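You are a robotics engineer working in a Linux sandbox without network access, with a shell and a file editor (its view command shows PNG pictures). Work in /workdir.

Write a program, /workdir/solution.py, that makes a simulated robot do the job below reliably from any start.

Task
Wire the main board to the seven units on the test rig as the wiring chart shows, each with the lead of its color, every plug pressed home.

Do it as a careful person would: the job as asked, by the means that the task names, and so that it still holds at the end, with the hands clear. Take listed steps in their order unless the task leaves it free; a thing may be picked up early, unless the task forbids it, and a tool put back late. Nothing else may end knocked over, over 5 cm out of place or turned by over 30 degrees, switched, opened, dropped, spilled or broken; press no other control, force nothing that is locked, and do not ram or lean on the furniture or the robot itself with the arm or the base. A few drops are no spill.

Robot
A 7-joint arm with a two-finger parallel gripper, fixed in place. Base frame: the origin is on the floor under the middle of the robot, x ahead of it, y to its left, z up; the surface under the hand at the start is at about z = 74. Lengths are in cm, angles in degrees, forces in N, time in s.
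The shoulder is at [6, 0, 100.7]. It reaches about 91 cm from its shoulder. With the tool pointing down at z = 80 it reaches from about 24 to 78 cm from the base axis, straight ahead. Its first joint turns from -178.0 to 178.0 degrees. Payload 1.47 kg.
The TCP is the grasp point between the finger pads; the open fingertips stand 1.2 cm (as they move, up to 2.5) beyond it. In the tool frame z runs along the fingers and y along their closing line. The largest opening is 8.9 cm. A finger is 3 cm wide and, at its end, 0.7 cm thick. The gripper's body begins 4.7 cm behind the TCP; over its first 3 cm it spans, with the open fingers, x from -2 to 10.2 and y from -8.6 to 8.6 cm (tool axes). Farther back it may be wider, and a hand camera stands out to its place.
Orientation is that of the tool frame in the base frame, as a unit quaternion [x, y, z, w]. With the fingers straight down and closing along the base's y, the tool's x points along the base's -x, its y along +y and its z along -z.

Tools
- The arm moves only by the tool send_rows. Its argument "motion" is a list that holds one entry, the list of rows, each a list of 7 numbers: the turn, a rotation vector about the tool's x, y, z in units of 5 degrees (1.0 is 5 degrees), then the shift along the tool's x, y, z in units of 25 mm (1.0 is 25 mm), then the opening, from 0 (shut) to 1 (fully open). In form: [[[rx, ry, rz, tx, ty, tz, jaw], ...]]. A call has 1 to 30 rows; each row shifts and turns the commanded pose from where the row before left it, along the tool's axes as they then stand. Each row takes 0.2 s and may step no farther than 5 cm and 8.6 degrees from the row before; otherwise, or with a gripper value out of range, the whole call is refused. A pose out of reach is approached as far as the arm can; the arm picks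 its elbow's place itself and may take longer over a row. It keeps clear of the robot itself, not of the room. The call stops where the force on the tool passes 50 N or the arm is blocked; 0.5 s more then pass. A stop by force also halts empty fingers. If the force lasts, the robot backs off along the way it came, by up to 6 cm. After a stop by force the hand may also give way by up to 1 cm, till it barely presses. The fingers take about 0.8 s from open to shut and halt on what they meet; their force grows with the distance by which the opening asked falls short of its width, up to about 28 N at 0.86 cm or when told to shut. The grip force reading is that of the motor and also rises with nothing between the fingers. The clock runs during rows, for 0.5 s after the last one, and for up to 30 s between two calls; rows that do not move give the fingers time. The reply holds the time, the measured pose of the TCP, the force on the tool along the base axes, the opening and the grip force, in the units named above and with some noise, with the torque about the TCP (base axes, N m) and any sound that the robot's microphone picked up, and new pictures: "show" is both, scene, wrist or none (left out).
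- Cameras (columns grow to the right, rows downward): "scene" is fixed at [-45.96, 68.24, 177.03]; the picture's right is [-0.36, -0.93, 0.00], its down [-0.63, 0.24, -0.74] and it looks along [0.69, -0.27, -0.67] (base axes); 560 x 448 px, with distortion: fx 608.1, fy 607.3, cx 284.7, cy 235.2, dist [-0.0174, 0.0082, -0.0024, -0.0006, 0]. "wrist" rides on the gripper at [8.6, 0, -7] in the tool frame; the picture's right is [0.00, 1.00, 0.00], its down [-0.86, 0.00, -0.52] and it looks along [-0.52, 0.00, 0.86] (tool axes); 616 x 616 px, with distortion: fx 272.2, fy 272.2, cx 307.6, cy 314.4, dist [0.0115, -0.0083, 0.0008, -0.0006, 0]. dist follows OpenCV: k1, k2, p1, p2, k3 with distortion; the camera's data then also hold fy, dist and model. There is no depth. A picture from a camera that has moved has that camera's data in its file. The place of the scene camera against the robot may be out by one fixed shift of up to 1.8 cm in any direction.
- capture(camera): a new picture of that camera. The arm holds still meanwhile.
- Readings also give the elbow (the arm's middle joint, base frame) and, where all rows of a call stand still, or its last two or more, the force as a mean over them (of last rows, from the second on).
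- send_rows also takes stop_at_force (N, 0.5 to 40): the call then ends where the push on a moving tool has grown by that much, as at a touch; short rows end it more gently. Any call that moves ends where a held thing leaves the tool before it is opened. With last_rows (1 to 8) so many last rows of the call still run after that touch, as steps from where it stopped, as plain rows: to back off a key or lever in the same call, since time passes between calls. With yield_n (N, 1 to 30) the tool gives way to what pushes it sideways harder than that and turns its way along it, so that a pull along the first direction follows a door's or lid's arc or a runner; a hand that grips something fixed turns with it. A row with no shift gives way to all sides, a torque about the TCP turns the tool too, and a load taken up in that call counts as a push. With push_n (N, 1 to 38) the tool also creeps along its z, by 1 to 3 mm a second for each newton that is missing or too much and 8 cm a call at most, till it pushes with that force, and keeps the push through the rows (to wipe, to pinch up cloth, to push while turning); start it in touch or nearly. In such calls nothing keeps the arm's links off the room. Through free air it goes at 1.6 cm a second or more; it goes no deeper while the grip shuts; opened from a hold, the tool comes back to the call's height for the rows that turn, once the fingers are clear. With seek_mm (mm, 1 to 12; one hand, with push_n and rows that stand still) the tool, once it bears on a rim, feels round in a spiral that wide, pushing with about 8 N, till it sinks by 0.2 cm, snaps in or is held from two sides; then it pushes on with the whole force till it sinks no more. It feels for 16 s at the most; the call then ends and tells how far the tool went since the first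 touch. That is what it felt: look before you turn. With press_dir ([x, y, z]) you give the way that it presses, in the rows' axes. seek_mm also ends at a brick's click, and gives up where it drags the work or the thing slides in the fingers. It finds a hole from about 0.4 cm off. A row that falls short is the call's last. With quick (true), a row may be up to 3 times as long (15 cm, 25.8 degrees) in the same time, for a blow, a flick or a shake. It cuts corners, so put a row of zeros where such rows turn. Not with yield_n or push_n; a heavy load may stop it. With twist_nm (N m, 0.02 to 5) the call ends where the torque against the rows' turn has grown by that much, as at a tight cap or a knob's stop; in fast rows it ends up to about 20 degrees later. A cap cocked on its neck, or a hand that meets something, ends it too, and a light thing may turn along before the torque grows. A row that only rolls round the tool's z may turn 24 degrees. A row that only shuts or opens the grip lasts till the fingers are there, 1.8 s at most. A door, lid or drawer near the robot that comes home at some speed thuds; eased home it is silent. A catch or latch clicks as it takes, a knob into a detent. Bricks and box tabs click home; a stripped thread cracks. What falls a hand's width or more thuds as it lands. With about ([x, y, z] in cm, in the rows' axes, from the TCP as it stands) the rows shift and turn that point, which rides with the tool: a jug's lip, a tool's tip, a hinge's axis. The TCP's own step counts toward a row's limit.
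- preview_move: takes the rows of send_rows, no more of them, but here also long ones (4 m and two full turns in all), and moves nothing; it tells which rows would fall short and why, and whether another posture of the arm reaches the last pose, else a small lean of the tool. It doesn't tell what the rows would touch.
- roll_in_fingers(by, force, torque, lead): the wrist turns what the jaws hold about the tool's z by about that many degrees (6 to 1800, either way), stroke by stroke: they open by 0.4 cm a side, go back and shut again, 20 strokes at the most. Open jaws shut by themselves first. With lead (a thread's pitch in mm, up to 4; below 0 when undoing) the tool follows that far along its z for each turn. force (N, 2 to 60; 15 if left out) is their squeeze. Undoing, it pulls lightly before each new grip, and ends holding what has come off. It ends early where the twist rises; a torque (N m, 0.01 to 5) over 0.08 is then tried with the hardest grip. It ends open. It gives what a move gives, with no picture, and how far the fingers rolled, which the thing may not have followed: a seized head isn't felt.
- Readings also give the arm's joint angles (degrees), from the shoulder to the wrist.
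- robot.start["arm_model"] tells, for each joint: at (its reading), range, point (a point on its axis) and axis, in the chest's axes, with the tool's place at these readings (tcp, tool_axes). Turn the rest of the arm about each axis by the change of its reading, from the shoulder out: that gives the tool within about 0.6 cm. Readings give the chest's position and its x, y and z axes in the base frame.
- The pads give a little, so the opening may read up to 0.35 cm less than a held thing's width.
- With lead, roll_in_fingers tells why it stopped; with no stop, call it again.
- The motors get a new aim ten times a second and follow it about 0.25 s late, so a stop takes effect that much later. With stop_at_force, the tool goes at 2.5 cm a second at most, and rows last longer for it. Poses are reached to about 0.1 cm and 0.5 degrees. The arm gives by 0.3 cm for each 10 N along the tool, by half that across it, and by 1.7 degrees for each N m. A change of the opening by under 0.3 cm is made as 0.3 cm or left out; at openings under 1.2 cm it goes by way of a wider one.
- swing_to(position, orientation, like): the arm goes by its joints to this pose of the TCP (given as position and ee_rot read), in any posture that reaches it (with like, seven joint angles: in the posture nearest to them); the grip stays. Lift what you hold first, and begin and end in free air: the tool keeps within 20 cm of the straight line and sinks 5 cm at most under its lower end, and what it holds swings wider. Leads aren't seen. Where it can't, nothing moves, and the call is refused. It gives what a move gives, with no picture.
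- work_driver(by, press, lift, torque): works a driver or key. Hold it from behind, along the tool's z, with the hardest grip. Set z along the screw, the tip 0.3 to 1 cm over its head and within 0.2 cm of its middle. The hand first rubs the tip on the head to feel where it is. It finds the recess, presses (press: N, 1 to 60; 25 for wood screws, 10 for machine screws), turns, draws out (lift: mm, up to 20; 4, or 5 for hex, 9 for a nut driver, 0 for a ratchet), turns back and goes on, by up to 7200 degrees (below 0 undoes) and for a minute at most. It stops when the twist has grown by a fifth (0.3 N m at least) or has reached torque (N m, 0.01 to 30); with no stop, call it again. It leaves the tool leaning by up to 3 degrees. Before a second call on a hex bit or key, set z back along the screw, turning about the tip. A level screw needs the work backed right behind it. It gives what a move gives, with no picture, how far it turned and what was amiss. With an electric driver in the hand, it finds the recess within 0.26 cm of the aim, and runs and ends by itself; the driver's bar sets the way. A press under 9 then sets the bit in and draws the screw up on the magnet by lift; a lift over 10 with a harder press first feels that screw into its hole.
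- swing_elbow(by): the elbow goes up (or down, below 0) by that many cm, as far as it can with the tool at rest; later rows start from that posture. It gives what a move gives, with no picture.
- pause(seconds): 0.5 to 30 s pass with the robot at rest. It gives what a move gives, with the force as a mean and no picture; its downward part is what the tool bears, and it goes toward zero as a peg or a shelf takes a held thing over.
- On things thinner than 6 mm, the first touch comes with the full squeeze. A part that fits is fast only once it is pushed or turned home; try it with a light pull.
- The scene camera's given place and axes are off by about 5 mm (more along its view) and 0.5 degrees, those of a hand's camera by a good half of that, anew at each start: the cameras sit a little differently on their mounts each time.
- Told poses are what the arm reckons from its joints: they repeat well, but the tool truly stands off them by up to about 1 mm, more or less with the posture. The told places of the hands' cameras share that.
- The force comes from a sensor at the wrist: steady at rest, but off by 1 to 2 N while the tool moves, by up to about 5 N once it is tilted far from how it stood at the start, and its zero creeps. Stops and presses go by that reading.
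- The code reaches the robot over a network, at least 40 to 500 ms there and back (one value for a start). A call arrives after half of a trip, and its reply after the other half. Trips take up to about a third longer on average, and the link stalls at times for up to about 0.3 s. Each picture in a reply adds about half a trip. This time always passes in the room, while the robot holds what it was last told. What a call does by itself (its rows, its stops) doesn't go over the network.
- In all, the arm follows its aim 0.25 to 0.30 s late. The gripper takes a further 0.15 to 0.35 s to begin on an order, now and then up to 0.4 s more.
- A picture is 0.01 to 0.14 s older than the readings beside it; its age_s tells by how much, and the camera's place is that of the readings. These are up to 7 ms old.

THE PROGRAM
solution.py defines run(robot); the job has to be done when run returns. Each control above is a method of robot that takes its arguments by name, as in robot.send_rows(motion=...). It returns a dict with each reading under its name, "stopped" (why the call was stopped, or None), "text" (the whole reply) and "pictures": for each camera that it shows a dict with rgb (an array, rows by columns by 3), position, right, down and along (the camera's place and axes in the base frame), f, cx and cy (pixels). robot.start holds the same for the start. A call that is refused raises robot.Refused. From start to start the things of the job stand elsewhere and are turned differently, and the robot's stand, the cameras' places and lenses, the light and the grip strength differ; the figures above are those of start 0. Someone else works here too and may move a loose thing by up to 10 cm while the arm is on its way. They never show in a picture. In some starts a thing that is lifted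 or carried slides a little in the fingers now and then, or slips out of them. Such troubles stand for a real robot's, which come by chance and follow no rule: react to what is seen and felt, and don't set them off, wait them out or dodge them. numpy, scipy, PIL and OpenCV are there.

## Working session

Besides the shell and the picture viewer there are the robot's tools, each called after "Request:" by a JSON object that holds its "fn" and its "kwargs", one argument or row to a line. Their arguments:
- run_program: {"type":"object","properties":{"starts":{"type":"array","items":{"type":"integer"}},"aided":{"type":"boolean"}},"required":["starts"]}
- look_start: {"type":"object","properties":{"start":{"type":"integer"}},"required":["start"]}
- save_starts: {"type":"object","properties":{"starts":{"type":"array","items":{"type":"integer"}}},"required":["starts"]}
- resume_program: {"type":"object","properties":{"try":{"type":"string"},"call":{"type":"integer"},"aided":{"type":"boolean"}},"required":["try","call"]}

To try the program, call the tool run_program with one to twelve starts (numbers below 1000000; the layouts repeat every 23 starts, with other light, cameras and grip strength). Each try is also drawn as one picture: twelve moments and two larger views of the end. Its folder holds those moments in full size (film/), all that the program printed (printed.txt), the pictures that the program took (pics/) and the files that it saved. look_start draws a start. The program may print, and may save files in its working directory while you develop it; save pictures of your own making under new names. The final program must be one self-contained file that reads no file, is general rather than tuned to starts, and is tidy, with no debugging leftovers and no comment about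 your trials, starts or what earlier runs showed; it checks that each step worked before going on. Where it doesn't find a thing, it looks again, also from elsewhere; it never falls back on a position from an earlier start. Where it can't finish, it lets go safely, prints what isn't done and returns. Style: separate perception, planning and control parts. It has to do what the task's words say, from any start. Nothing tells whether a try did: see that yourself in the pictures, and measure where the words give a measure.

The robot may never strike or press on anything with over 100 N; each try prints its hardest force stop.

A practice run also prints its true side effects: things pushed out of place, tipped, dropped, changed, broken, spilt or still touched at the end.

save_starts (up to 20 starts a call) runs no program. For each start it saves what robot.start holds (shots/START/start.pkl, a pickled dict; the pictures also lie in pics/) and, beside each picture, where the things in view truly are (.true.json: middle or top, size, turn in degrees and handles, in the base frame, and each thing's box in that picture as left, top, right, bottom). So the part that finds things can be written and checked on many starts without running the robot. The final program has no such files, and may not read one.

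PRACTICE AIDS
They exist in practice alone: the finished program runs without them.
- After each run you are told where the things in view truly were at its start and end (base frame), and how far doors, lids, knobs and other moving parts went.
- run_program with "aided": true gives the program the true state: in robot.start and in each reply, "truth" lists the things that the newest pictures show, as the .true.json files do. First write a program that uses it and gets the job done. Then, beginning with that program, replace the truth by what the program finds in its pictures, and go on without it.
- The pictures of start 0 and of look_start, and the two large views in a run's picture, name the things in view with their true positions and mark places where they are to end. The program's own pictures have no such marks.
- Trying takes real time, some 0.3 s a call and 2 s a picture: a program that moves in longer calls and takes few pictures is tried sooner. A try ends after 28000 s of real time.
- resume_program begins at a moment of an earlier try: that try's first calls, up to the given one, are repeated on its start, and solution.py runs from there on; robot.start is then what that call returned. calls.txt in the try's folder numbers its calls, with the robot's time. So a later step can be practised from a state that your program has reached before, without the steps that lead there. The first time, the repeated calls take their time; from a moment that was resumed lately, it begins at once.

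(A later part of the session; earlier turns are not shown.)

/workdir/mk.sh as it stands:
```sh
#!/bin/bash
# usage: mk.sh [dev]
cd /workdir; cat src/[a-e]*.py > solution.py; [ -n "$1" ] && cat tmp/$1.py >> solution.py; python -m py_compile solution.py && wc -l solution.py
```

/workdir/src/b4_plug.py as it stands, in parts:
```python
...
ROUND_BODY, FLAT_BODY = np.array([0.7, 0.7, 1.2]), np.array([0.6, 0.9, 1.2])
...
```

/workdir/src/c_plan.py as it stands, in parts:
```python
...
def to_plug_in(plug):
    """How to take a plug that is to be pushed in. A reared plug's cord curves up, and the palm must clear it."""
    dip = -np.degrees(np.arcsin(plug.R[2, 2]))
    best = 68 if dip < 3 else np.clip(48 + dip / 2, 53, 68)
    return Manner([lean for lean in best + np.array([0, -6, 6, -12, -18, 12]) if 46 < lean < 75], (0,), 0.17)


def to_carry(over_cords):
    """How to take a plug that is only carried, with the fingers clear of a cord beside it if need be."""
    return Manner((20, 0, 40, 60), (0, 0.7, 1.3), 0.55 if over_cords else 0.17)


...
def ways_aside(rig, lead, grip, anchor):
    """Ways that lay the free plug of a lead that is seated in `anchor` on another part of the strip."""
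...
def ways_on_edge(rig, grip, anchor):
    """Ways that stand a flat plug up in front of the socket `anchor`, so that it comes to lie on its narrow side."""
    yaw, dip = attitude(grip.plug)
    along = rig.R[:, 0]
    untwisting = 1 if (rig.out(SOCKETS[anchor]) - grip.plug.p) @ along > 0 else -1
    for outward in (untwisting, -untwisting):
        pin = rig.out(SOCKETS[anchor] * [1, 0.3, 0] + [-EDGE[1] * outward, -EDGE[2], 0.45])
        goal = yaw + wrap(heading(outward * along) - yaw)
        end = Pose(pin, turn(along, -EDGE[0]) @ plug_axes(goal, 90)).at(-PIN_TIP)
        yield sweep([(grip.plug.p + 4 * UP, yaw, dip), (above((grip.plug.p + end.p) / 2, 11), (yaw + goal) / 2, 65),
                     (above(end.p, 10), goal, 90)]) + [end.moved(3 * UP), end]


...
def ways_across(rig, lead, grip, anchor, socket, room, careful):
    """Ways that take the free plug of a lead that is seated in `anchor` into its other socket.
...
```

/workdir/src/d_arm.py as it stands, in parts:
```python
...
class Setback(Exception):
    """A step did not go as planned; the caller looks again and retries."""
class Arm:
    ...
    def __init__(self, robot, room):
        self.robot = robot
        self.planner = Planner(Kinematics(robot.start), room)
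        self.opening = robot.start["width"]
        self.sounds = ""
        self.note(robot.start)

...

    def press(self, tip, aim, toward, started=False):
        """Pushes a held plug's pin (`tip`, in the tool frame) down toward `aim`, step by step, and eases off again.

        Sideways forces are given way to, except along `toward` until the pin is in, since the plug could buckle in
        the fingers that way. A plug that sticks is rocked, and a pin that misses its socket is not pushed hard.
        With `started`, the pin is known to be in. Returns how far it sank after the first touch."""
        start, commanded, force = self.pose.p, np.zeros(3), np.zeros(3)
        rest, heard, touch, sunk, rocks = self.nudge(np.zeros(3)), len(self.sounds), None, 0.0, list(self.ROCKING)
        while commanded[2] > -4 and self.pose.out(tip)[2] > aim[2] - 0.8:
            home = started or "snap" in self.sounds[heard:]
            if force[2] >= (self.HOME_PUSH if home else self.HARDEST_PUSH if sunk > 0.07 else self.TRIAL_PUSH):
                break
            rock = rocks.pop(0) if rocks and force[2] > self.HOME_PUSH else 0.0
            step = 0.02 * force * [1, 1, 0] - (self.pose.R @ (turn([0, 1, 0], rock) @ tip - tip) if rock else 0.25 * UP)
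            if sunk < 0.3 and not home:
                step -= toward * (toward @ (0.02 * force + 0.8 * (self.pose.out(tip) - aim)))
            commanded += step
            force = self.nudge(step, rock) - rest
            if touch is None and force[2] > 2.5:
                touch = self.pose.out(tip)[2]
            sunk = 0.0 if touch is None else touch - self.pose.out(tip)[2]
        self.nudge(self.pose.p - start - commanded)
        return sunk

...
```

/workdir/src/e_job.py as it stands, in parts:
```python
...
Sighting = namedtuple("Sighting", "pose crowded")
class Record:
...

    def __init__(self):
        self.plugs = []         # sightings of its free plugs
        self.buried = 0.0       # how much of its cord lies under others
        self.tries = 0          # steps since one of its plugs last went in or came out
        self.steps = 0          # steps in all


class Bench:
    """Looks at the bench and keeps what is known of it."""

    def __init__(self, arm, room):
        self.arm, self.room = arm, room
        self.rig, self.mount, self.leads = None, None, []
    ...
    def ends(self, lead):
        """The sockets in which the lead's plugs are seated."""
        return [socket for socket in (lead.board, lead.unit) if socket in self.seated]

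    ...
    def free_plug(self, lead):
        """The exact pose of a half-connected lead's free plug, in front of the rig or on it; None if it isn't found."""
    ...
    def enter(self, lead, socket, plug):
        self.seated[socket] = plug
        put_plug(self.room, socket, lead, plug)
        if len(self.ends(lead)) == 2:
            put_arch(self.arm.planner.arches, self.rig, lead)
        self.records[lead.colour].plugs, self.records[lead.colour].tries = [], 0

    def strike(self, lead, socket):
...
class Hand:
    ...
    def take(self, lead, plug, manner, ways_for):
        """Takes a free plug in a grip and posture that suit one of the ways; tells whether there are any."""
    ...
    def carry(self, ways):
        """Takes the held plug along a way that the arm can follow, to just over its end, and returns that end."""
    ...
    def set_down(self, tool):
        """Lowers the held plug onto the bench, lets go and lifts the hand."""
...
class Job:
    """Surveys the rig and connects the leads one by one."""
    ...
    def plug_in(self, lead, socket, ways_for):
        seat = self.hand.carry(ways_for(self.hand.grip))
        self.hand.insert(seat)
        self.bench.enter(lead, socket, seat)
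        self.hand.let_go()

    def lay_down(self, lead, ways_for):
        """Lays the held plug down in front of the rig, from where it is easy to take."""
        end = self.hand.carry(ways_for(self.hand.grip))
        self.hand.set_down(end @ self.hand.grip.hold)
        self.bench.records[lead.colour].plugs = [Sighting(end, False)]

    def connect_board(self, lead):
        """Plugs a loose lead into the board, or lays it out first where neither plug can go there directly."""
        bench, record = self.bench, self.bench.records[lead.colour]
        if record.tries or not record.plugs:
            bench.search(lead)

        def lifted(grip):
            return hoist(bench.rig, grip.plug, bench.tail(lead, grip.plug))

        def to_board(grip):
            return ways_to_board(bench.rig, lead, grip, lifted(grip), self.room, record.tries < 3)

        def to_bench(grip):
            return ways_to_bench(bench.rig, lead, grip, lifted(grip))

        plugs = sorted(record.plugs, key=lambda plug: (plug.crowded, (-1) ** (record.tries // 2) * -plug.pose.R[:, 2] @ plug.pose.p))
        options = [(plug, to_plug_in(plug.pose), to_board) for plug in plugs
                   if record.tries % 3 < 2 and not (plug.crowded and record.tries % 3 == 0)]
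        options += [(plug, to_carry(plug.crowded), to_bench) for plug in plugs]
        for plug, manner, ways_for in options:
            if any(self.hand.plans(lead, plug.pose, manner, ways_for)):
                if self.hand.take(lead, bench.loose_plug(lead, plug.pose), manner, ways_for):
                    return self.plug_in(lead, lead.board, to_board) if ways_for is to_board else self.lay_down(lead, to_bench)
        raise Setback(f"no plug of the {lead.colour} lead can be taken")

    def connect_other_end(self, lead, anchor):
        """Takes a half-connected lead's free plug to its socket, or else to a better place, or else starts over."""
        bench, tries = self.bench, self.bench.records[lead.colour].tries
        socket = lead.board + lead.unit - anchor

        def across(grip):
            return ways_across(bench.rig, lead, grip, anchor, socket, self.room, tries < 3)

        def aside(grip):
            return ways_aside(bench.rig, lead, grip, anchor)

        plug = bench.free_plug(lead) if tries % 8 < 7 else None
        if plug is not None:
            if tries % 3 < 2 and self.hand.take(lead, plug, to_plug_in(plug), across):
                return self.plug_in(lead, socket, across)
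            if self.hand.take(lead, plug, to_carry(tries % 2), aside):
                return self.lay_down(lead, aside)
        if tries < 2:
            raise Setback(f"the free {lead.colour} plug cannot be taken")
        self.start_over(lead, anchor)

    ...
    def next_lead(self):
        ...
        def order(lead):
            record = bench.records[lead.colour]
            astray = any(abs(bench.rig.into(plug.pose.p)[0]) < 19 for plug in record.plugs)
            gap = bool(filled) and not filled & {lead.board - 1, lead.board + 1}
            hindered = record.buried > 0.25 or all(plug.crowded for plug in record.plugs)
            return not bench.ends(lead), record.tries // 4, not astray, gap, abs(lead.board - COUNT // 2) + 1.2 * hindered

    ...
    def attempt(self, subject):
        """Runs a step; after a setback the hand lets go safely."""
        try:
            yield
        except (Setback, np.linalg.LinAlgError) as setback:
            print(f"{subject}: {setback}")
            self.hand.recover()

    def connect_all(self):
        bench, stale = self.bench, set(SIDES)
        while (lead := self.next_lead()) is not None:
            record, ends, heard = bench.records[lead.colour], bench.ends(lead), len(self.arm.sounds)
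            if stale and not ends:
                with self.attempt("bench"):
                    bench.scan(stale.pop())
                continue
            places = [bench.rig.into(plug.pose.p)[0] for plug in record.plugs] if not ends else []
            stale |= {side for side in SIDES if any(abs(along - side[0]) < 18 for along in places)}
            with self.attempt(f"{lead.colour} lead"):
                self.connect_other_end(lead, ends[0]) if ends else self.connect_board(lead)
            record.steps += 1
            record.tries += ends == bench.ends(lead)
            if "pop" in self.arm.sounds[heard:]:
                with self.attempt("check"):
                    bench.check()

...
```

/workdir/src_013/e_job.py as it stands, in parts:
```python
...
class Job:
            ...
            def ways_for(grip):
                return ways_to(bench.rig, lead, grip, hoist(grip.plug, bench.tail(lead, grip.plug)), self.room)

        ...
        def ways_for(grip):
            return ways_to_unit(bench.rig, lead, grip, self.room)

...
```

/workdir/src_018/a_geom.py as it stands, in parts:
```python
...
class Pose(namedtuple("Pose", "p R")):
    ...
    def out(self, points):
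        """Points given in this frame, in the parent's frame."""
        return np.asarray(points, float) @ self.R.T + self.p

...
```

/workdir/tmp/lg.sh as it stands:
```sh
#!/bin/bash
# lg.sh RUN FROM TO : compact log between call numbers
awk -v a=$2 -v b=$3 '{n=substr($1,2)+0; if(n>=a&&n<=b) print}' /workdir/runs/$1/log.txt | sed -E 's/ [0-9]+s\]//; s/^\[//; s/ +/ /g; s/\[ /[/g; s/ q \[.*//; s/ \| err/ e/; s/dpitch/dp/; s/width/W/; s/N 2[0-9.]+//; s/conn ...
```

View /workdir/start0/pics/000_scene.png

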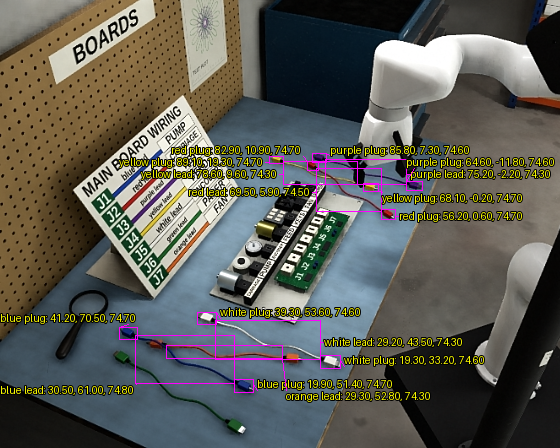

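```bash
cd /workdir && python - <<'EOF'
import re
def sub(path, old, new, count=1):
    s=open(path).read(); assert s.count(old)>=1, (path, old); 
    if count==1: assert s.count(old)==1, (path, old, s.count(old))
    open(path,'w').write(s.replace(old,new))
E='src/e_job.py'; D='src/d_arm.py'; C='src/c_plan.py'
sub(D,"def press(self, tip, aim, toward, started=False):","def press(self, tip, aim, toward):")
sub(D,"        With `started`, the pin is known to be in. Returns how far it sank after the first touch.","        Returns how far it sank after the first touch.")
sub(D,'home = started or "snap" in self.sounds[heard:]','home = "snap" in self.sounds[heard:]')
sub(E,'''    def __init__(self):
        self.plugs = []         # sightings of its free plugs
        self.buried = 0.0       # how much of its cord lies under others
        self.tries = 0          # steps since one of its plugs last went in or came out
        self.steps = 0          # steps in all
''','''    def __init__(self):
        self.buried = 0.0       # how much of its cord lies under others
        self.steps = 0          # steps in all
        self.begin()

    def begin(self):
        """Starts afresh when one of its plugs has gone in or come out."""
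        self.plugs = []         # sightings of its free plugs
        self.tries = 0          # steps since then
        self.laid = 0           # how many of these laid it down anew
        self.stuck = 0          # setbacks in a row
''')
sub(E,"        self.records[lead.colour].plugs, self.records[lead.colour].tries = [], 0\n","        self.records[lead.colour].begin()\n",2)
sub(E,'''        end = self.hand.carry(ways_for(self.hand.grip))
        self.hand.set_down(end @ self.hand.grip.hold)
        self.bench.records[lead.colour].plugs = [Sighting(end, False)]
''','''        record, end = self.bench.records[lead.colour], self.hand.carry(ways_for(self.hand.grip))
        self.hand.set_down(end @ self.hand.grip.hold)
        record.plugs, record.laid = [Sighting(end, False)], record.laid + 1
''')
sub(E,"lifted(grip), self.room, record.tries < 3)","lifted(grip), self.room, record.laid < 2)")
sub(E,'''                   if record.tries % 3 < 2 and not (plug.crowded and record.tries % 3 == 0)]
''','''                   if (plug.crowded and not record.laid) == (record.stuck % 3 == 2)]
''')
sub(E,'''        bench, tries = self.bench, self.bench.records[lead.colour].tries
        socket = lead.board + lead.unit - anchor

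        def across(grip):
            return ways_across(bench.rig, lead, grip, anchor, socket, self.room, tries < 3)

        def aside(grip):
            return ways_aside(bench.rig, lead, grip, anchor)

        plug = bench.free_plug(lead) if tries % 8 < 7 else None
        if plug is not None:
            if tries % 3 < 2 and self.hand.take(lead, plug, to_plug_in(plug), across):
                return self.plug_in(lead, socket, across)
            if self.hand.take(lead, plug, to_carry(tries % 2), aside):
                return self.lay_down(lead, aside)
        if tries < 2:
            raise Setback(f"the free {lead.colour} plug cannot be taken")
''','''        bench, record = self.bench, self.bench.records[lead.colour]
        socket = lead.board + lead.unit - anchor

        def across(grip):
            return ways_across(bench.rig, lead, grip, anchor, socket, self.room, record.laid < 4)

        def on_edge(grip):
            return ways_on_edge(bench.rig, grip, anchor)

        def aside(grip):
            return ways_aside(bench.rig, lead, grip, anchor)

        plug = bench.free_plug(lead) if record.tries % 10 < 9 else None
        if plug is not None:
            if record.stuck % 3 < 2 and self.hand.take(lead, plug, to_plug_in(plug), across):
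                return self.plug_in(lead, socket, across)
            if lead.body is FLAT_BODY and record.laid % 3 < 2 and self.hand.take(lead, plug, to_plug_in(plug), on_edge):
                return self.lay_down(lead, on_edge)
            if self.hand.take(lead, plug, to_carry(record.tries % 2), aside):
                return self.lay_down(lead, aside)
        if record.stuck < 2 and record.tries < 9:
            raise Setback(f"the free {lead.colour} plug cannot be taken")
''')
sub(E,"record.tries // 4, not astray","record.tries // 6, not astray")
sub(E,'''            with self.attempt(f"{lead.colour} lead"):
                self.connect_other_end(lead, ends[0]) if ends else self.connect_board(lead)
            record.steps += 1
            record.tries += ends == bench.ends(lead)
''','''            laid = record.laid
            with self.attempt(f"{lead.colour} lead"):
                self.connect_other_end(lead, ends[0]) if ends else self.connect_board(lead)
            record.steps += 1
            if ends == bench.ends(lead):
                record.tries += 1
                record.stuck = record.stuck + 1 if record.laid == laid else 0
''')
sub(C,'''    """Ways that stand a flat plug up in front of the socket `anchor`, so that it comes to lie on its narrow side."""
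''','''    """Ways that stand a flat plug up in front of the socket `anchor`, so that it comes to lie on its narrow side."""
    if grip.width < 1.5:
        return
''')
EOF
cat > tmp/x_green.py <<'EOF'
exec(open('/workdir/tmp/dev.py').read()) if 0 else None
EOF
cp tmp/dev.py tmp/x_green.py && cat >> tmp/x_green.py <<'EOF'
_un=Job.unfinished
Job.unfinished=lambda s:[l for l in _un(s) if l.colour=='green']
Bench.check=lambda s:[]
_CAP=700
EOF
sed -n '/^def ways_on_edge/,/^EDGE/p' src/c_plan.py; (time python tmp/fake.py 0 5) 2>&1 | tail
```

```text
def ways_on_edge(rig, grip, anchor):
    """Ways that stand a flat plug up in front of the socket `anchor`, so that it comes to lie on its narrow side."""
    if grip.width < 1.5:
        return
    yaw, dip = attitude(grip.plug)
    along = rig.R[:, 0]
    untwisting = 1 if (rig.out(SOCKETS[anchor]) - grip.plug.p) @ along > 0 else -1
    for outward in (untwisting, -untwisting):
        pin = rig.out(SOCKETS[anchor] * [1, 0.3, 0] + [-EDGE[1] * outward, -EDGE[2], 0.45])
        goal = yaw + wrap(heading(outward * along) - yaw)
        end = Pose(pin, turn(along, -EDGE[0]) @ plug_axes(goal, 90)).at(-PIN_TIP)
        yield sweep([(grip.plug.p + 4 * UP, yaw, dip), (above((grip.plug.p + end.p) / 2, 11), (yaw + goal) / 2, 65),
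                     (above(end.p, 10), goal, 90)]) + [end.moved(3 * UP), end]


EDGE = [25, 0, 15.5]
Not sure: a orange plug may not be quite home.
0 seated 14 sim 1484 real 41 swings 82 q4 156 redA:62/-180 redB:56/-60 purA:62/0 purB:54/-90 yelA:56/0 yelB:58/-90 whiA:68/0 whiB:62/-180 greA:68/0 greB:53/-90 bluA:68/-180 bluB:54/-90 oraA:68/0 oraB:68/-60 P9:68/-90 P3:50/-90 P0:50/-90 P1:50/-90 P13:68/-90 P10:68/-90
Not sure: a blue plug may not be quite home.
Not sure: a purple plug may not be quite home.
Not sure: a yellow plug may not be quite home.
5 seated 14 sim 1440 real 43 swings 75 q4 157 yelA:68/0 yelB:56/-90 purA:68/-180 purB:73/0 whiA:56/0 whiB:59/-180 redA:68/-180 redB:53/-90 greA:68/0 greB:55/-180 greB:50/-180 greB:56/-90 bluA:68/-180 bluB:54/-90 oraA:68/0 oraB:58/-60 P0:50/-90 P5:50/-90 P10:68/-90 P5:50/-90

real	1m27.310s
user	1m25.941s
sys	0m0.356s
```

```bash
cd /workdir && ./mk.sh x_green
```

```text
2003 solution.py
```

Request:
{"fn": "run_program", "kwargs": {
  "starts": [0,3,5,8],
  "aided": true
}}

```text
start 0: the program ran to its end; ended at 307 s after 166 calls; force stops 0; side effects: none; picture: runs/020_start0/film.png
truly, at the start (base frame, cm): red lead middle [69.5, 5.9, 74.5]; red plug middle [56.2, 0.6, 74.7], turned -69.0 degrees; red plug middle [82.9, 10.9, 74.7], turned -70.0 degrees; blue lead middle [30.5, 61.0, 74.8]; blue plug middle [19.9, 51.4, 74.7], turned -48.0 degrees; blue plug middle [41.2, 70.5, 74.7], turned -48.0 degrees; white lead middle [29.2, 43.5, 74.3]; white plug middle [19.3, 33.2, 74.6], turned -44.0 degrees; white plug middle [39.3, 53.6, 74.6], turned -44.0 degrees; yellow lead middle [78.6, 9.6, 74.3]; yellow plug middle [68.1, -0.2, 74.7], turned -47.0 degrees; yellow plug middle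 [89.1, 19.3, 74.7], turned -47.0 degrees; purple lead middle [75.2, -2.2, 74.3]; purple plug middle [64.6, -11.8, 74.6], turned -48.0 degrees; purple plug middle [85.8, 7.3, 74.6], turned -48.0 degrees; orange lead middle [29.3, 52.8, 74.3]
truly, at the end (base frame, cm): red lead middle [69.5, 5.6, 74.5]; red plug middle [56.4, 0.0, 74.7], turned -68.0 degrees; red plug middle [82.9, 10.9, 74.7], turned -70.0 degrees; blue lead middle [30.5, 61.0, 74.8]; blue plug middle [19.9, 51.4, 74.7], turned -48.0 degrees; blue plug middle [41.2, 70.5, 74.7], turned -48.0 degrees; white lead middle [29.2, 43.5, 74.3]; white plug middle [19.3, 33.2, 74.6], turned -44.0 degrees; white plug middle [39.3, 53.6, 74.6], turned -44.0 degrees; yellow lead middle [78.6, 9.6, 74.3]; yellow plug middle [68.1, -0.2, 74.7], turned -47.0 degrees; yellow plug middle [89.1, 19.3, 74.7], turned -47.0 degrees; purple lead middle [75.2, -2.2, 74.3]; purple plug middle [64.6, -11.8, 74.6], turned -48.0 degrees; purple plug middle [85.8, 7.3, 74.6], turned -48.0 degrees; orange lead middle [29.3, 52.8, 74.3]
green lead: something is in the way of the green plug
seated 2 time 306.9

start 3: the program ran to its end; ended at 187 s after 115 calls; force stops 0; side effects: none; picture: runs/020_start3/film.png
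truly, at the start (base frame, cm): red lead middle [58.5, -53.3, 74.5]; red plug middle [44.9, -57.2, 74.7], turned -84.0 degrees; red plug middle [70.5, -45.8, 74.7], turned -48.0 degrees; blue lead middle [65.2, 26.6, 74.3]; blue plug middle [50.9, 25.6, 74.7], turned -86.0 degrees; blue plug middle [79.5, 27.5, 74.7], turned -86.0 degrees; white lead middle [51.1, 11.7, 74.3]; white plug middle [37.4, 7.5, 74.6], turned -73.0 degrees; white plug middle [64.8, 15.7, 74.6], turned -73.0 degrees; yellow lead middle [53.7, -41.0, 74.3]; yellow plug middle [39.5, -43.1, 74.7], turned -82.0 degrees; yellow plug middle [67.9, -39.1, 74.7], turned -82.0 degrees; purple lead middle [56.9, -51.3, 74.3]; purple plug middle [42.8, -49.6, 74.6], turned -93.0 degrees; purple plug middle [70.8, -53.7, 74.6], turned -94.0 degrees; orange lead middle [52.0, 19.2, 74.3]
truly, at the end (base frame, cm): red lead middle [58.5, -53.3, 74.5]; red plug middle [70.5, -45.8, 74.7], turned -48.0 degrees; blue lead middle [65.2, 26.6, 74.3]; blue plug middle [50.9, 25.6, 74.7], turned -86.0 degrees; blue plug middle [79.5, 27.5, 74.7], turned -86.0 degrees; white lead middle [51.1, 11.7, 74.3]; white plug middle [37.4, 7.5, 74.6], turned -73.0 degrees; white plug middle [64.8, 15.7, 74.6], turned -73.0 degrees; yellow lead middle [53.7, -41.0, 74.3]; yellow plug middle [39.5, -43.1, 74.7], turned -82.0 degrees; yellow plug middle [67.9, -39.1, 74.7], turned -82.0 degrees; purple lead middle [56.9, -51.3, 74.3]; purple plug middle [42.8, -49.6, 74.6], turned -93.0 degrees; purple plug middle [70.8, -53.7, 74.6], turned -94.0 degrees; orange lead middle [52.0, 19.2, 74.3]; orange plug middle [37.8, 17.1, 74.7], turned -83.0 degrees
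green lead: no plug of the green lead can be taken
seated 2 time 187.0

start 5: the program ran to its end; ended at 706 s after 425 calls; force stops 0; side effects: none; picture: runs/020_start5/film.png
truly, at the start (base frame, cm): red lead middle [56.1, -47.1, 74.3]; red plug middle [42.6, -42.7, 74.7], turned -102.0 degrees; red plug middle [69.3, -52.5, 74.7], turned -108.0 degrees; blue lead middle [53.6, 20.0, 74.3]; blue plug middle [39.3, 19.9, 74.7], turned -90.0 degrees; blue plug middle [67.9, 19.9, 74.7], turned -90.0 degrees; white lead middle [57.9, 8.4, 74.3]; white plug middle [43.6, 7.8, 74.6], turned -88.0 degrees; white plug middle [72.2, 8.7, 74.6], turned -88.0 degrees; yellow lead middle [60.8, -47.2, 74.5]; yellow plug middle [46.6, -48.6, 74.7], turned -86.0 degrees; yellow plug middle [75.0, -45.1, 74.7], turned -79.0 degrees; purple lead middle [52.2, -58.1, 74.3]; purple plug middle [37.9, -58.8, 74.6], turned -88.0 degrees; purple plug middle [66.5, -57.6, 74.6], turned -88.0 degrees; orange lead middle [58.4, 15.4, 74.3]
truly, at the end (base frame, cm): red lead middle [56.0, -47.1, 74.3]; red plug middle [42.4, -42.9, 74.7], turned -100.0 degrees; red plug middle [69.3, -52.5, 74.7], turned -109.0 degrees; blue lead middle [53.6, 20.0, 74.3]; blue plug middle [39.3, 19.9, 74.7], turned -90.0 degrees; blue plug middle [67.9, 19.9, 74.7], turned -90.0 degrees; white lead middle [57.9, 8.4, 74.3]; white plug middle [43.6, 7.8, 74.6], turned -88.0 degrees; white plug middle [72.2, 8.7, 74.6], turned -88.0 degrees; yellow lead middle [60.8, -47.2, 74.5]; yellow plug middle [46.6, -48.6, 74.7], turned -86.0 degrees; yellow plug middle [75.0, -45.1, 74.7], turned -79.0 degrees; purple lead middle [52.2, -58.1, 74.3]; purple plug middle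 [37.9, -58.8, 74.6], turned -88.0 degrees; purple plug middle [66.5, -57.6, 74.6], turned -88.0 degrees; orange lead middle [58.4, 15.4, 74.3]
green lead: the arm was stopped: stopped in row 4: the held thing left the tool; the commanded pose is now the measured one
green lead: the arm was stopped: stopped in row 1: the held thing left the tool; the commanded pose is now the measured one
green lead: the free green plug cannot be taken
time cap
seated 1 time 705.5

start 8: the program ran to its end; ended at 346 s after 211 calls; force stops 0; side effects: none; picture: runs/020_start8/film.png
truly, at the start (base frame, cm): red lead middle [52.5, -52.5, 74.3]; red plug middle [38.1, -52.5, 74.7], turned -91.0 degrees; red plug middle [66.8, -52.8, 74.7], turned -91.0 degrees; blue lead middle [55.5, 20.6, 74.3]; blue plug middle [41.2, 21.5, 74.7], turned -94.0 degrees; blue plug middle [69.8, 19.6, 74.7], turned -94.0 degrees; white lead middle [53.9, 6.7, 74.3]; white plug middle [39.9, 3.9, 74.6], turned -79.0 degrees; white plug middle [68.0, 9.4, 74.6], turned -79.0 degrees; yellow lead middle [60.5, -46.8, 74.3]; yellow plug middle [46.1, -46.2, 74.7], turned -93.0 degrees; yellow plug middle [74.7, -47.6, 74.7], turned -93.0 degrees; purple lead middle [53.0, -58.5, 74.3]; purple plug middle [38.7, -57.2, 74.6], turned -95.0 degrees; purple plug middle [67.2, -59.9, 74.6], turned -95.0 degrees; orange lead middle [58.9, 12.8, 74.3]
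truly, at the end (base frame, cm): red lead middle [52.5, -52.5, 74.3]; red plug middle [38.1, -52.5, 74.7], turned -91.0 degrees; red plug middle [66.8, -52.8, 74.7], turned -91.0 degrees; blue lead middle [55.5, 20.6, 74.3]; blue plug middle [69.8, 19.6, 74.7], turned -94.0 degrees; white lead middle [53.9, 6.7, 74.3]; white plug middle [39.9, 3.9, 74.6], turned -79.0 degrees; white plug middle [68.0, 9.4, 74.6], turned -79.0 degrees; yellow lead middle [60.5, -46.8, 74.3]; yellow plug middle [46.1, -46.2, 74.7], turned -93.0 degrees; yellow plug middle [74.7, -47.6, 74.7], turned -93.0 degrees; purple lead middle [53.0, -58.5, 74.3]; purple plug middle [38.7, -57.2, 74.6], turned -95.0 degrees; purple plug middle [67.2, -59.9, 74.6], turned -95.0 degrees; orange lead middle [58.9, 12.8, 74.3]; orange plug middle [73.2, 12.9, 74.7], turned -89.0 degrees
green lead: something is in the way of the green plug
green lead: something is in the way of the green plug
seated 2 time 345.7
```

```bash
cd /workdir; for s in 0 3 5 8; do echo "--- $s"; tmp/lg.sh 020_start$s 0 300 130 | grep -v "scan\|press\|rig "; done
```

```text
--- 0
20 == board green
26 inspect green [-49.7 -6.8 0.6] [-97. -0. 0.] h 0.0 
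34 grasped lean -0 w 1.8 open 3.4 tipx -0.40 W 1.8  
34 == lay_down green
38 carried side 180 w 1.8 
45 == board green
55 inspect green [-12.9 -13.5 0.9] [-177. 11. -173.] h 0.0 
64 grasped lean 68 w 1.8 open 3.4 tipx -0.57 W 1.8  
68 carried side 0 w 1.85 
84 HOME off [0.07 -0. -0.04]
88 == other_end green
94 inspect green [-8.9 -8.8 1.3] [-88. 20. 86.] h 0.0 
101 FELT [-8.9 -7.5 3.6] [0. -0. 0.16] [0.07 -0.35 0. ]
101 SETBACK grasp something is in the way of the green plug w 2.88
107 == other_end green
113 inspect green [-8.9 -8.7 1.4] [-87. 22. 86.] h 0.0 
123 grasped lean 59 w 1.2 open 2.8 tipx -1.12 W 1.2  
125 carried side -90 w 1.2 
142 HOME off [0.01 0.02 -0.1 ]
147 end [5, 13] sounds snapsnap cpu 21
--- 3
20 == board green
20 SETBACK board no plug of the green lead can be taken w 8.87
23 == board green
30 inspect green [-35.7 21.4 0.6] [99. -0. 0.] h 0.0 
39 grasped lean 68 w 1.8 open 3.4 tipx -0.41 W 1.81  
43 carried side 180 w 1.81 
59 HOME off [0.03 0.1 -0.03]
63 == other_end green
69 inspect green [21.7 -9.1 1. ] [-95. 4. 93.] h 0.0 
76 grasped lean 47 w 1.2 open 2.8 tipx -0.35 W 1.23  
78 carried side -90 w 1.2 
96 HOME off [-0.19 -0.04 -0.02]
101 end [5, 13] sounds snapsnap cpu 14
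--- 5
20 == board green
25 inspect green [-49.2 -17.3 0.6] [-99. -0. 0.] h 0.0 
31 grasped lean 50 w 1.8 open 3.4 tipx -0.48 W 1.8  
35 carried side 180 w 1.8 
52 HOME off [-0. -0.02 -0.1 ]
57 == other_end green
62 inspect green [22.8 -8.9 1.1] [-84. 18. 168.] h 0.0 
62 no grip
62 no grip
68 grasped lean 20 w 1.8 open 3.4 tipx -0.80 W 1.87  
68 == lay_down green
70 carried side -63 w 1.87 
73 == other_end green
77 inspect green [14.2 -14.1 0.9] [-114. 11. -174.] h 0.0 
77 no grip
85 grasped lean 48 w 1.8 open 3.4 tipx -0.67 W 1.8  
85 == lay_down green
87 carried side 180 w 1.8 
93 == other_end green
99 inspect green [8.5 -14.8 1. ] [-138. 4. 156.] h 0.0 
99 no grip
108 grasped lean 20 w 1.8 open 3.4 tipx -0.48 W 1.84  
108 == lay_down green
110 carried side 223 w 1.84 
113 == other_end green
119 inspect green [-6.2 -13.5 0.9] [-165. 5. -169.] h 0.0 
119 no grip
125 grasped lean 53 w 1.8 open 3.4 tipx -0.25 W 1.87  
125 == lay_down green
126 > stopped in row 4: the held thing left the tool; the commanded pose is now the measured one heard None F [-0.2, -0.1, -0.4] w
126 SETBACK carry the arm was stopped: stopped in row 4: the held thing left the tool; the commanded pose is now the measured one 
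128 == other_end green
134 inspect green [-3.3 -13.2 0.6] [-170. -0. 0.] h 0.0 
134 no grip
143 grasped lean 68 w 1.8 open 3.4 tipx -0.42 W 1.8  
143 == lay_down green
145 carried side 180 w 1.8 
151 == other_end green
156 inspect green [8. -19.4 0.6] [-124. -0. 0.] h 0.0 
165 grasped lean 62 w 1.8 open 3.4 tipx -0.39 W 1.84  
167 carried side 180 w 1.84 
171 > stopped in row 1: the held thing left the tool; the commanded pose is now the measured one heard None F [0.0, -0.1, -0.1] w 
171 SETBACK peck the arm was stopped: stopped in row 1: the held thing left the tool; the commanded pose is now the measured one w
175 == other_end green
194 inspect green NONE [8. -19. 1.]
212 inspect green NONE [21. -13. 1.]
233 inspect green NONE [-5. -13. 1.]
251 inspect green NONE [-2. 3. 3.]
258 inspect green [21.6 7.1 3.6] [-95. -11. 152.] h 2.5 
258 no grip
258 no grip
258 no grip
258 SETBACK other_end the free green plug cannot be taken w 0.0
262 == other_end green
266 inspect green [21.6 7.2 3.7] [-94. -9. 157.] h 2.6 
266 no grip
266 no grip
266 == start_over green
276 clasp moved [0.04 -0.02 -0. ] [-0.1 -0.4 0.1] [0.1, -0.2, -0.2]
276 took seated green 5 lean 58 w 1.8 open 2.7 tipx -0.30 side 0 W 1.8
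276 == lay_down green
277 > heard pop F [0.2, 0.2, 0.1] w 1.8
280 carried side 180 w 1.8 
285 == board green
290 inspect green [-16. -12.4 1.4] [6. 34. 162.] h 0.0 
296 grasped lean 68 w 1.8 open 3.4 tipx -0.85 W 1.8  
299 carried side 0 w 1.8 
--- 8
21 == board green
27 inspect green [-44.5 -7.8 0.5] [-80. -0. 0.] h 0.0 
35 grasped lean 20 w 1.8 open 3.4 tipx -0.39 W 1.8  
35 == lay_down green
39 carried side 180 w 1.8 
46 == board green
53 inspect green [-13. -13.6 0.7] [-176. 11. 180.] h 0.0 
62 grasped lean 68 w 1.8 open 3.4 tipx -0.66 W 1.8  
66 carried side 0 w 1.8 
83 HOME off [0.09 -0.02 0.16]
87 == other_end green
93 inspect green [-11.8 -11.9 0.8] [-128. 15. -178.] h 0.0 
93 no grip
99 grasped lean 55 w 1.8 open 3.4 tipx -0.86 W 1.84  
99 == lay_down green
101 carried side 180 w 1.84 
107 == other_end green
108 > heard pop, thud F [0.2, 0.1, 0.5] w 2.6
112 inspect green [3.8 -15. 0.9] [-72. -3. 93.] h 0.0 
118 FELT [3.1 -13.1 4. ] [0.05 -0.02 1.38] [0.4 -0.1 1.2]
118 SETBACK grasp something is in the way of the green plug w 2.92
121 == other_end green
125 inspect green [3.7 -15. 0.9] [-73. -3. 91.] h 0.0 
129 FELT [3.2 -13.1 4.2] [-0.01 -0.04 1.69] [-0.1 0.3 2.7]
129 SETBACK grasp something is in the way of the green plug w 2.8
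131 == other_end green
136 inspect green [3.8 -15. 0.9] [-72. -1. 95.] h 0.0 
136 no grip
144 grasped lean 20 w 1.2 open 2.8 tipx -0.13 W 1.2  
144 == lay_down green
146 carried side 223 w 1.2 
149 == other_end green
153 inspect green [-5.9 -15.7 0.9] [-107. 4. 92.] h 0.0 
159 grasped lean 53 w 1.2 open 2.8 tipx -0.79 W 1.2  
161 carried side -90 w 1.2 
179 HOME off [0.04 -0.05 0.03]
184 end [5, 13] sounds snappop, thudsnap cpu 26
```

```bash
cd /workdir && cat tmp/s1.py; ls runs/020_start8 runs/020_start8/film runs/020_start8/pics | head -80; sed -n 99,112p runs/020_start8/calls.txt | cut -c1-200
```

```text
exec(open('/workdir/tmp/t10.py').read())
import sys
out=sys.argv[1]; cols=int(sys.argv[2]); sc=float(sys.argv[3]); L=[]
for a in sys.argv[4:]:
    run,ns=a.split(':')
    for n in ns.split(','):
        V=vs(run); n=int(n); n=V[n] if n<0 else max(k for k in V if k<=n)
        im=cv2.resize(loadv(run,n).rgb[...,::-1].copy(),None,fx=sc,fy=sc,interpolation=cv2.INTER_AREA if sc<1 else cv2.INTER_CUBIC)
        cv2.putText(im,f'{run[-7:]} {n}',(3,14),0,0.5,(0,255,255),1); L.append(im)
while len(L)%cols: L.append(L[0]*0)
cv2.imwrite(out,np.vstack([np.hstack(L[i:i+cols]) for i in range(0,len(L),cols)]))
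runs/020_start8:
calls.txt
film
film.png
log.txt
pics
printed.txt
solution.py
v004.pkl
v006.pkl
v008.pkl
v012.pkl
v017.pkl
v021.pkl
v025.pkl
v027.pkl
v032.pkl
v034.pkl
v039.pkl
v046.pkl
v048.pkl
v051.pkl
v053.pkl
v059.pkl
v061.pkl
v066.pkl
v091.pkl
v093.pkl
v096.pkl
v098.pkl
v101.pkl
v110.pkl
v112.pkl
v117.pkl
v123.pkl
v125.pkl
v128.pkl
v134.pkl
v136.pkl
v141.pkl
v143.pkl
v146.pkl
v151.pkl
v153.pkl
v156.pkl
v158.pkl
v161.pkl

runs/020_start8/film:
00_0s.png
01_24s.png
02_48s.png
03_67s.png
04_92s.png
05_111s.png
06_142s.png
07_169s.png
08_211s.png
09_248s.png
10_310s.png
11_346s.png

runs/020_start8/pics:
000_scene.json
000_scene.png
000_wrist.json
000_wrist.png
006_wrist.json
006_wrist.png
009_wrist.json
009_wrist.png
013_wrist.json
013_wrist.png
018_wrist.json
018_wrist.png
026_wrist.json
026_wrist.png
032_wrist.json
032_wrist.png
038_wrist.json
99 160.8 s send_rows
100 167.5 s send_rows
101 168.7 s send_rows
102 171.7 s swing_to
103 174.9 s swing_to
104 175.1 s preview_move
105 176.5 s send_rows
106 176.7 s capture
107 178.8 s send_rows
108 179.0 s capture
109 182.7 s preview_move
110 184.0 s send_rows
111 185.2 s send_rows
112 185.4 s capture
```

View /workdir/runs/020_start8/film.png

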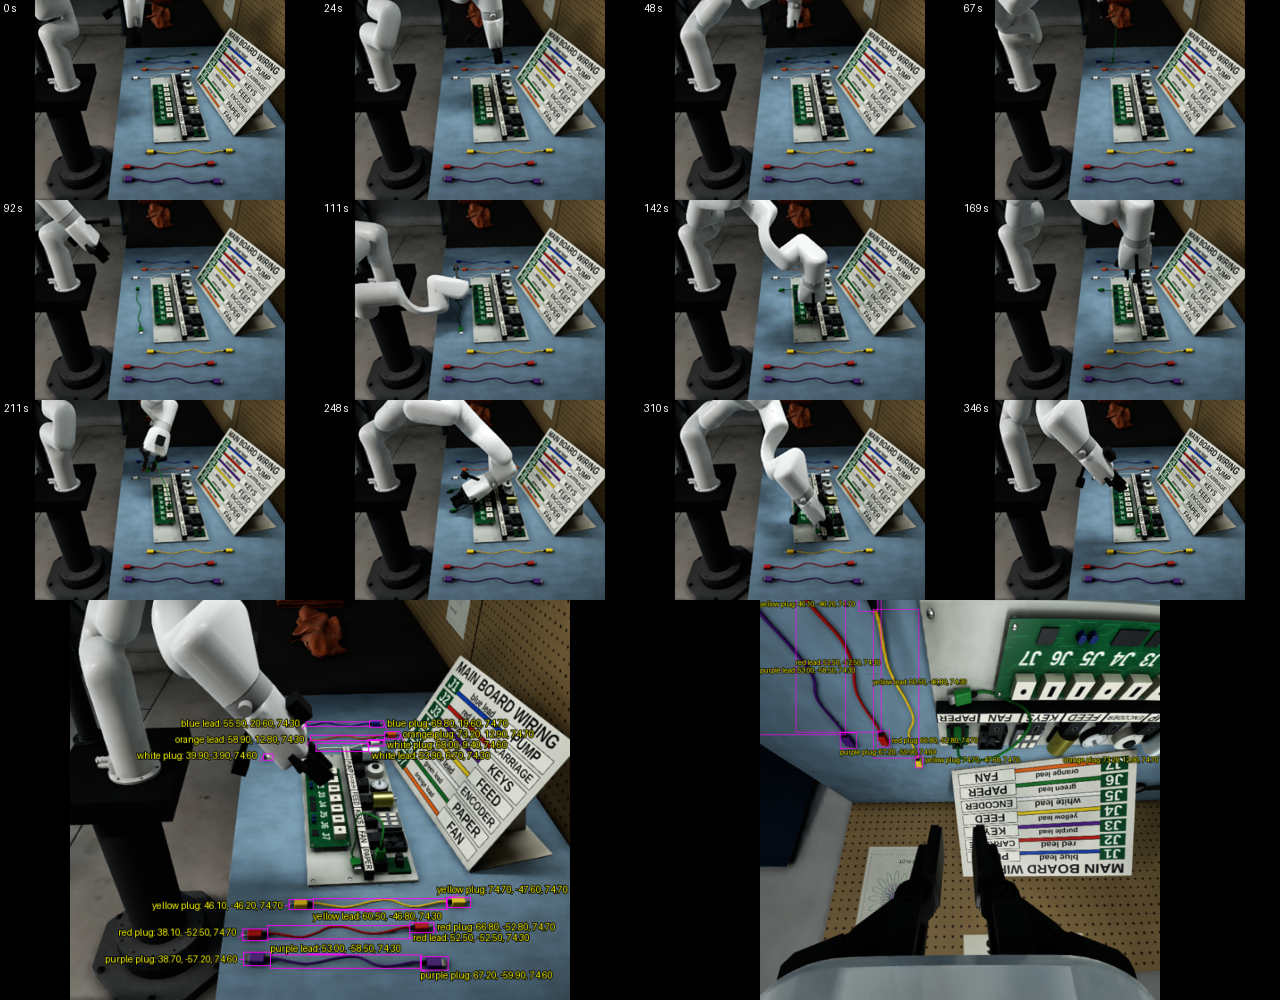

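```bash
cd /workdir && python tmp/s1.py tmp/a.png 3 0.75 020_start8:91,101,110 020_start5:87,97,154
```

```text
(no output)
```

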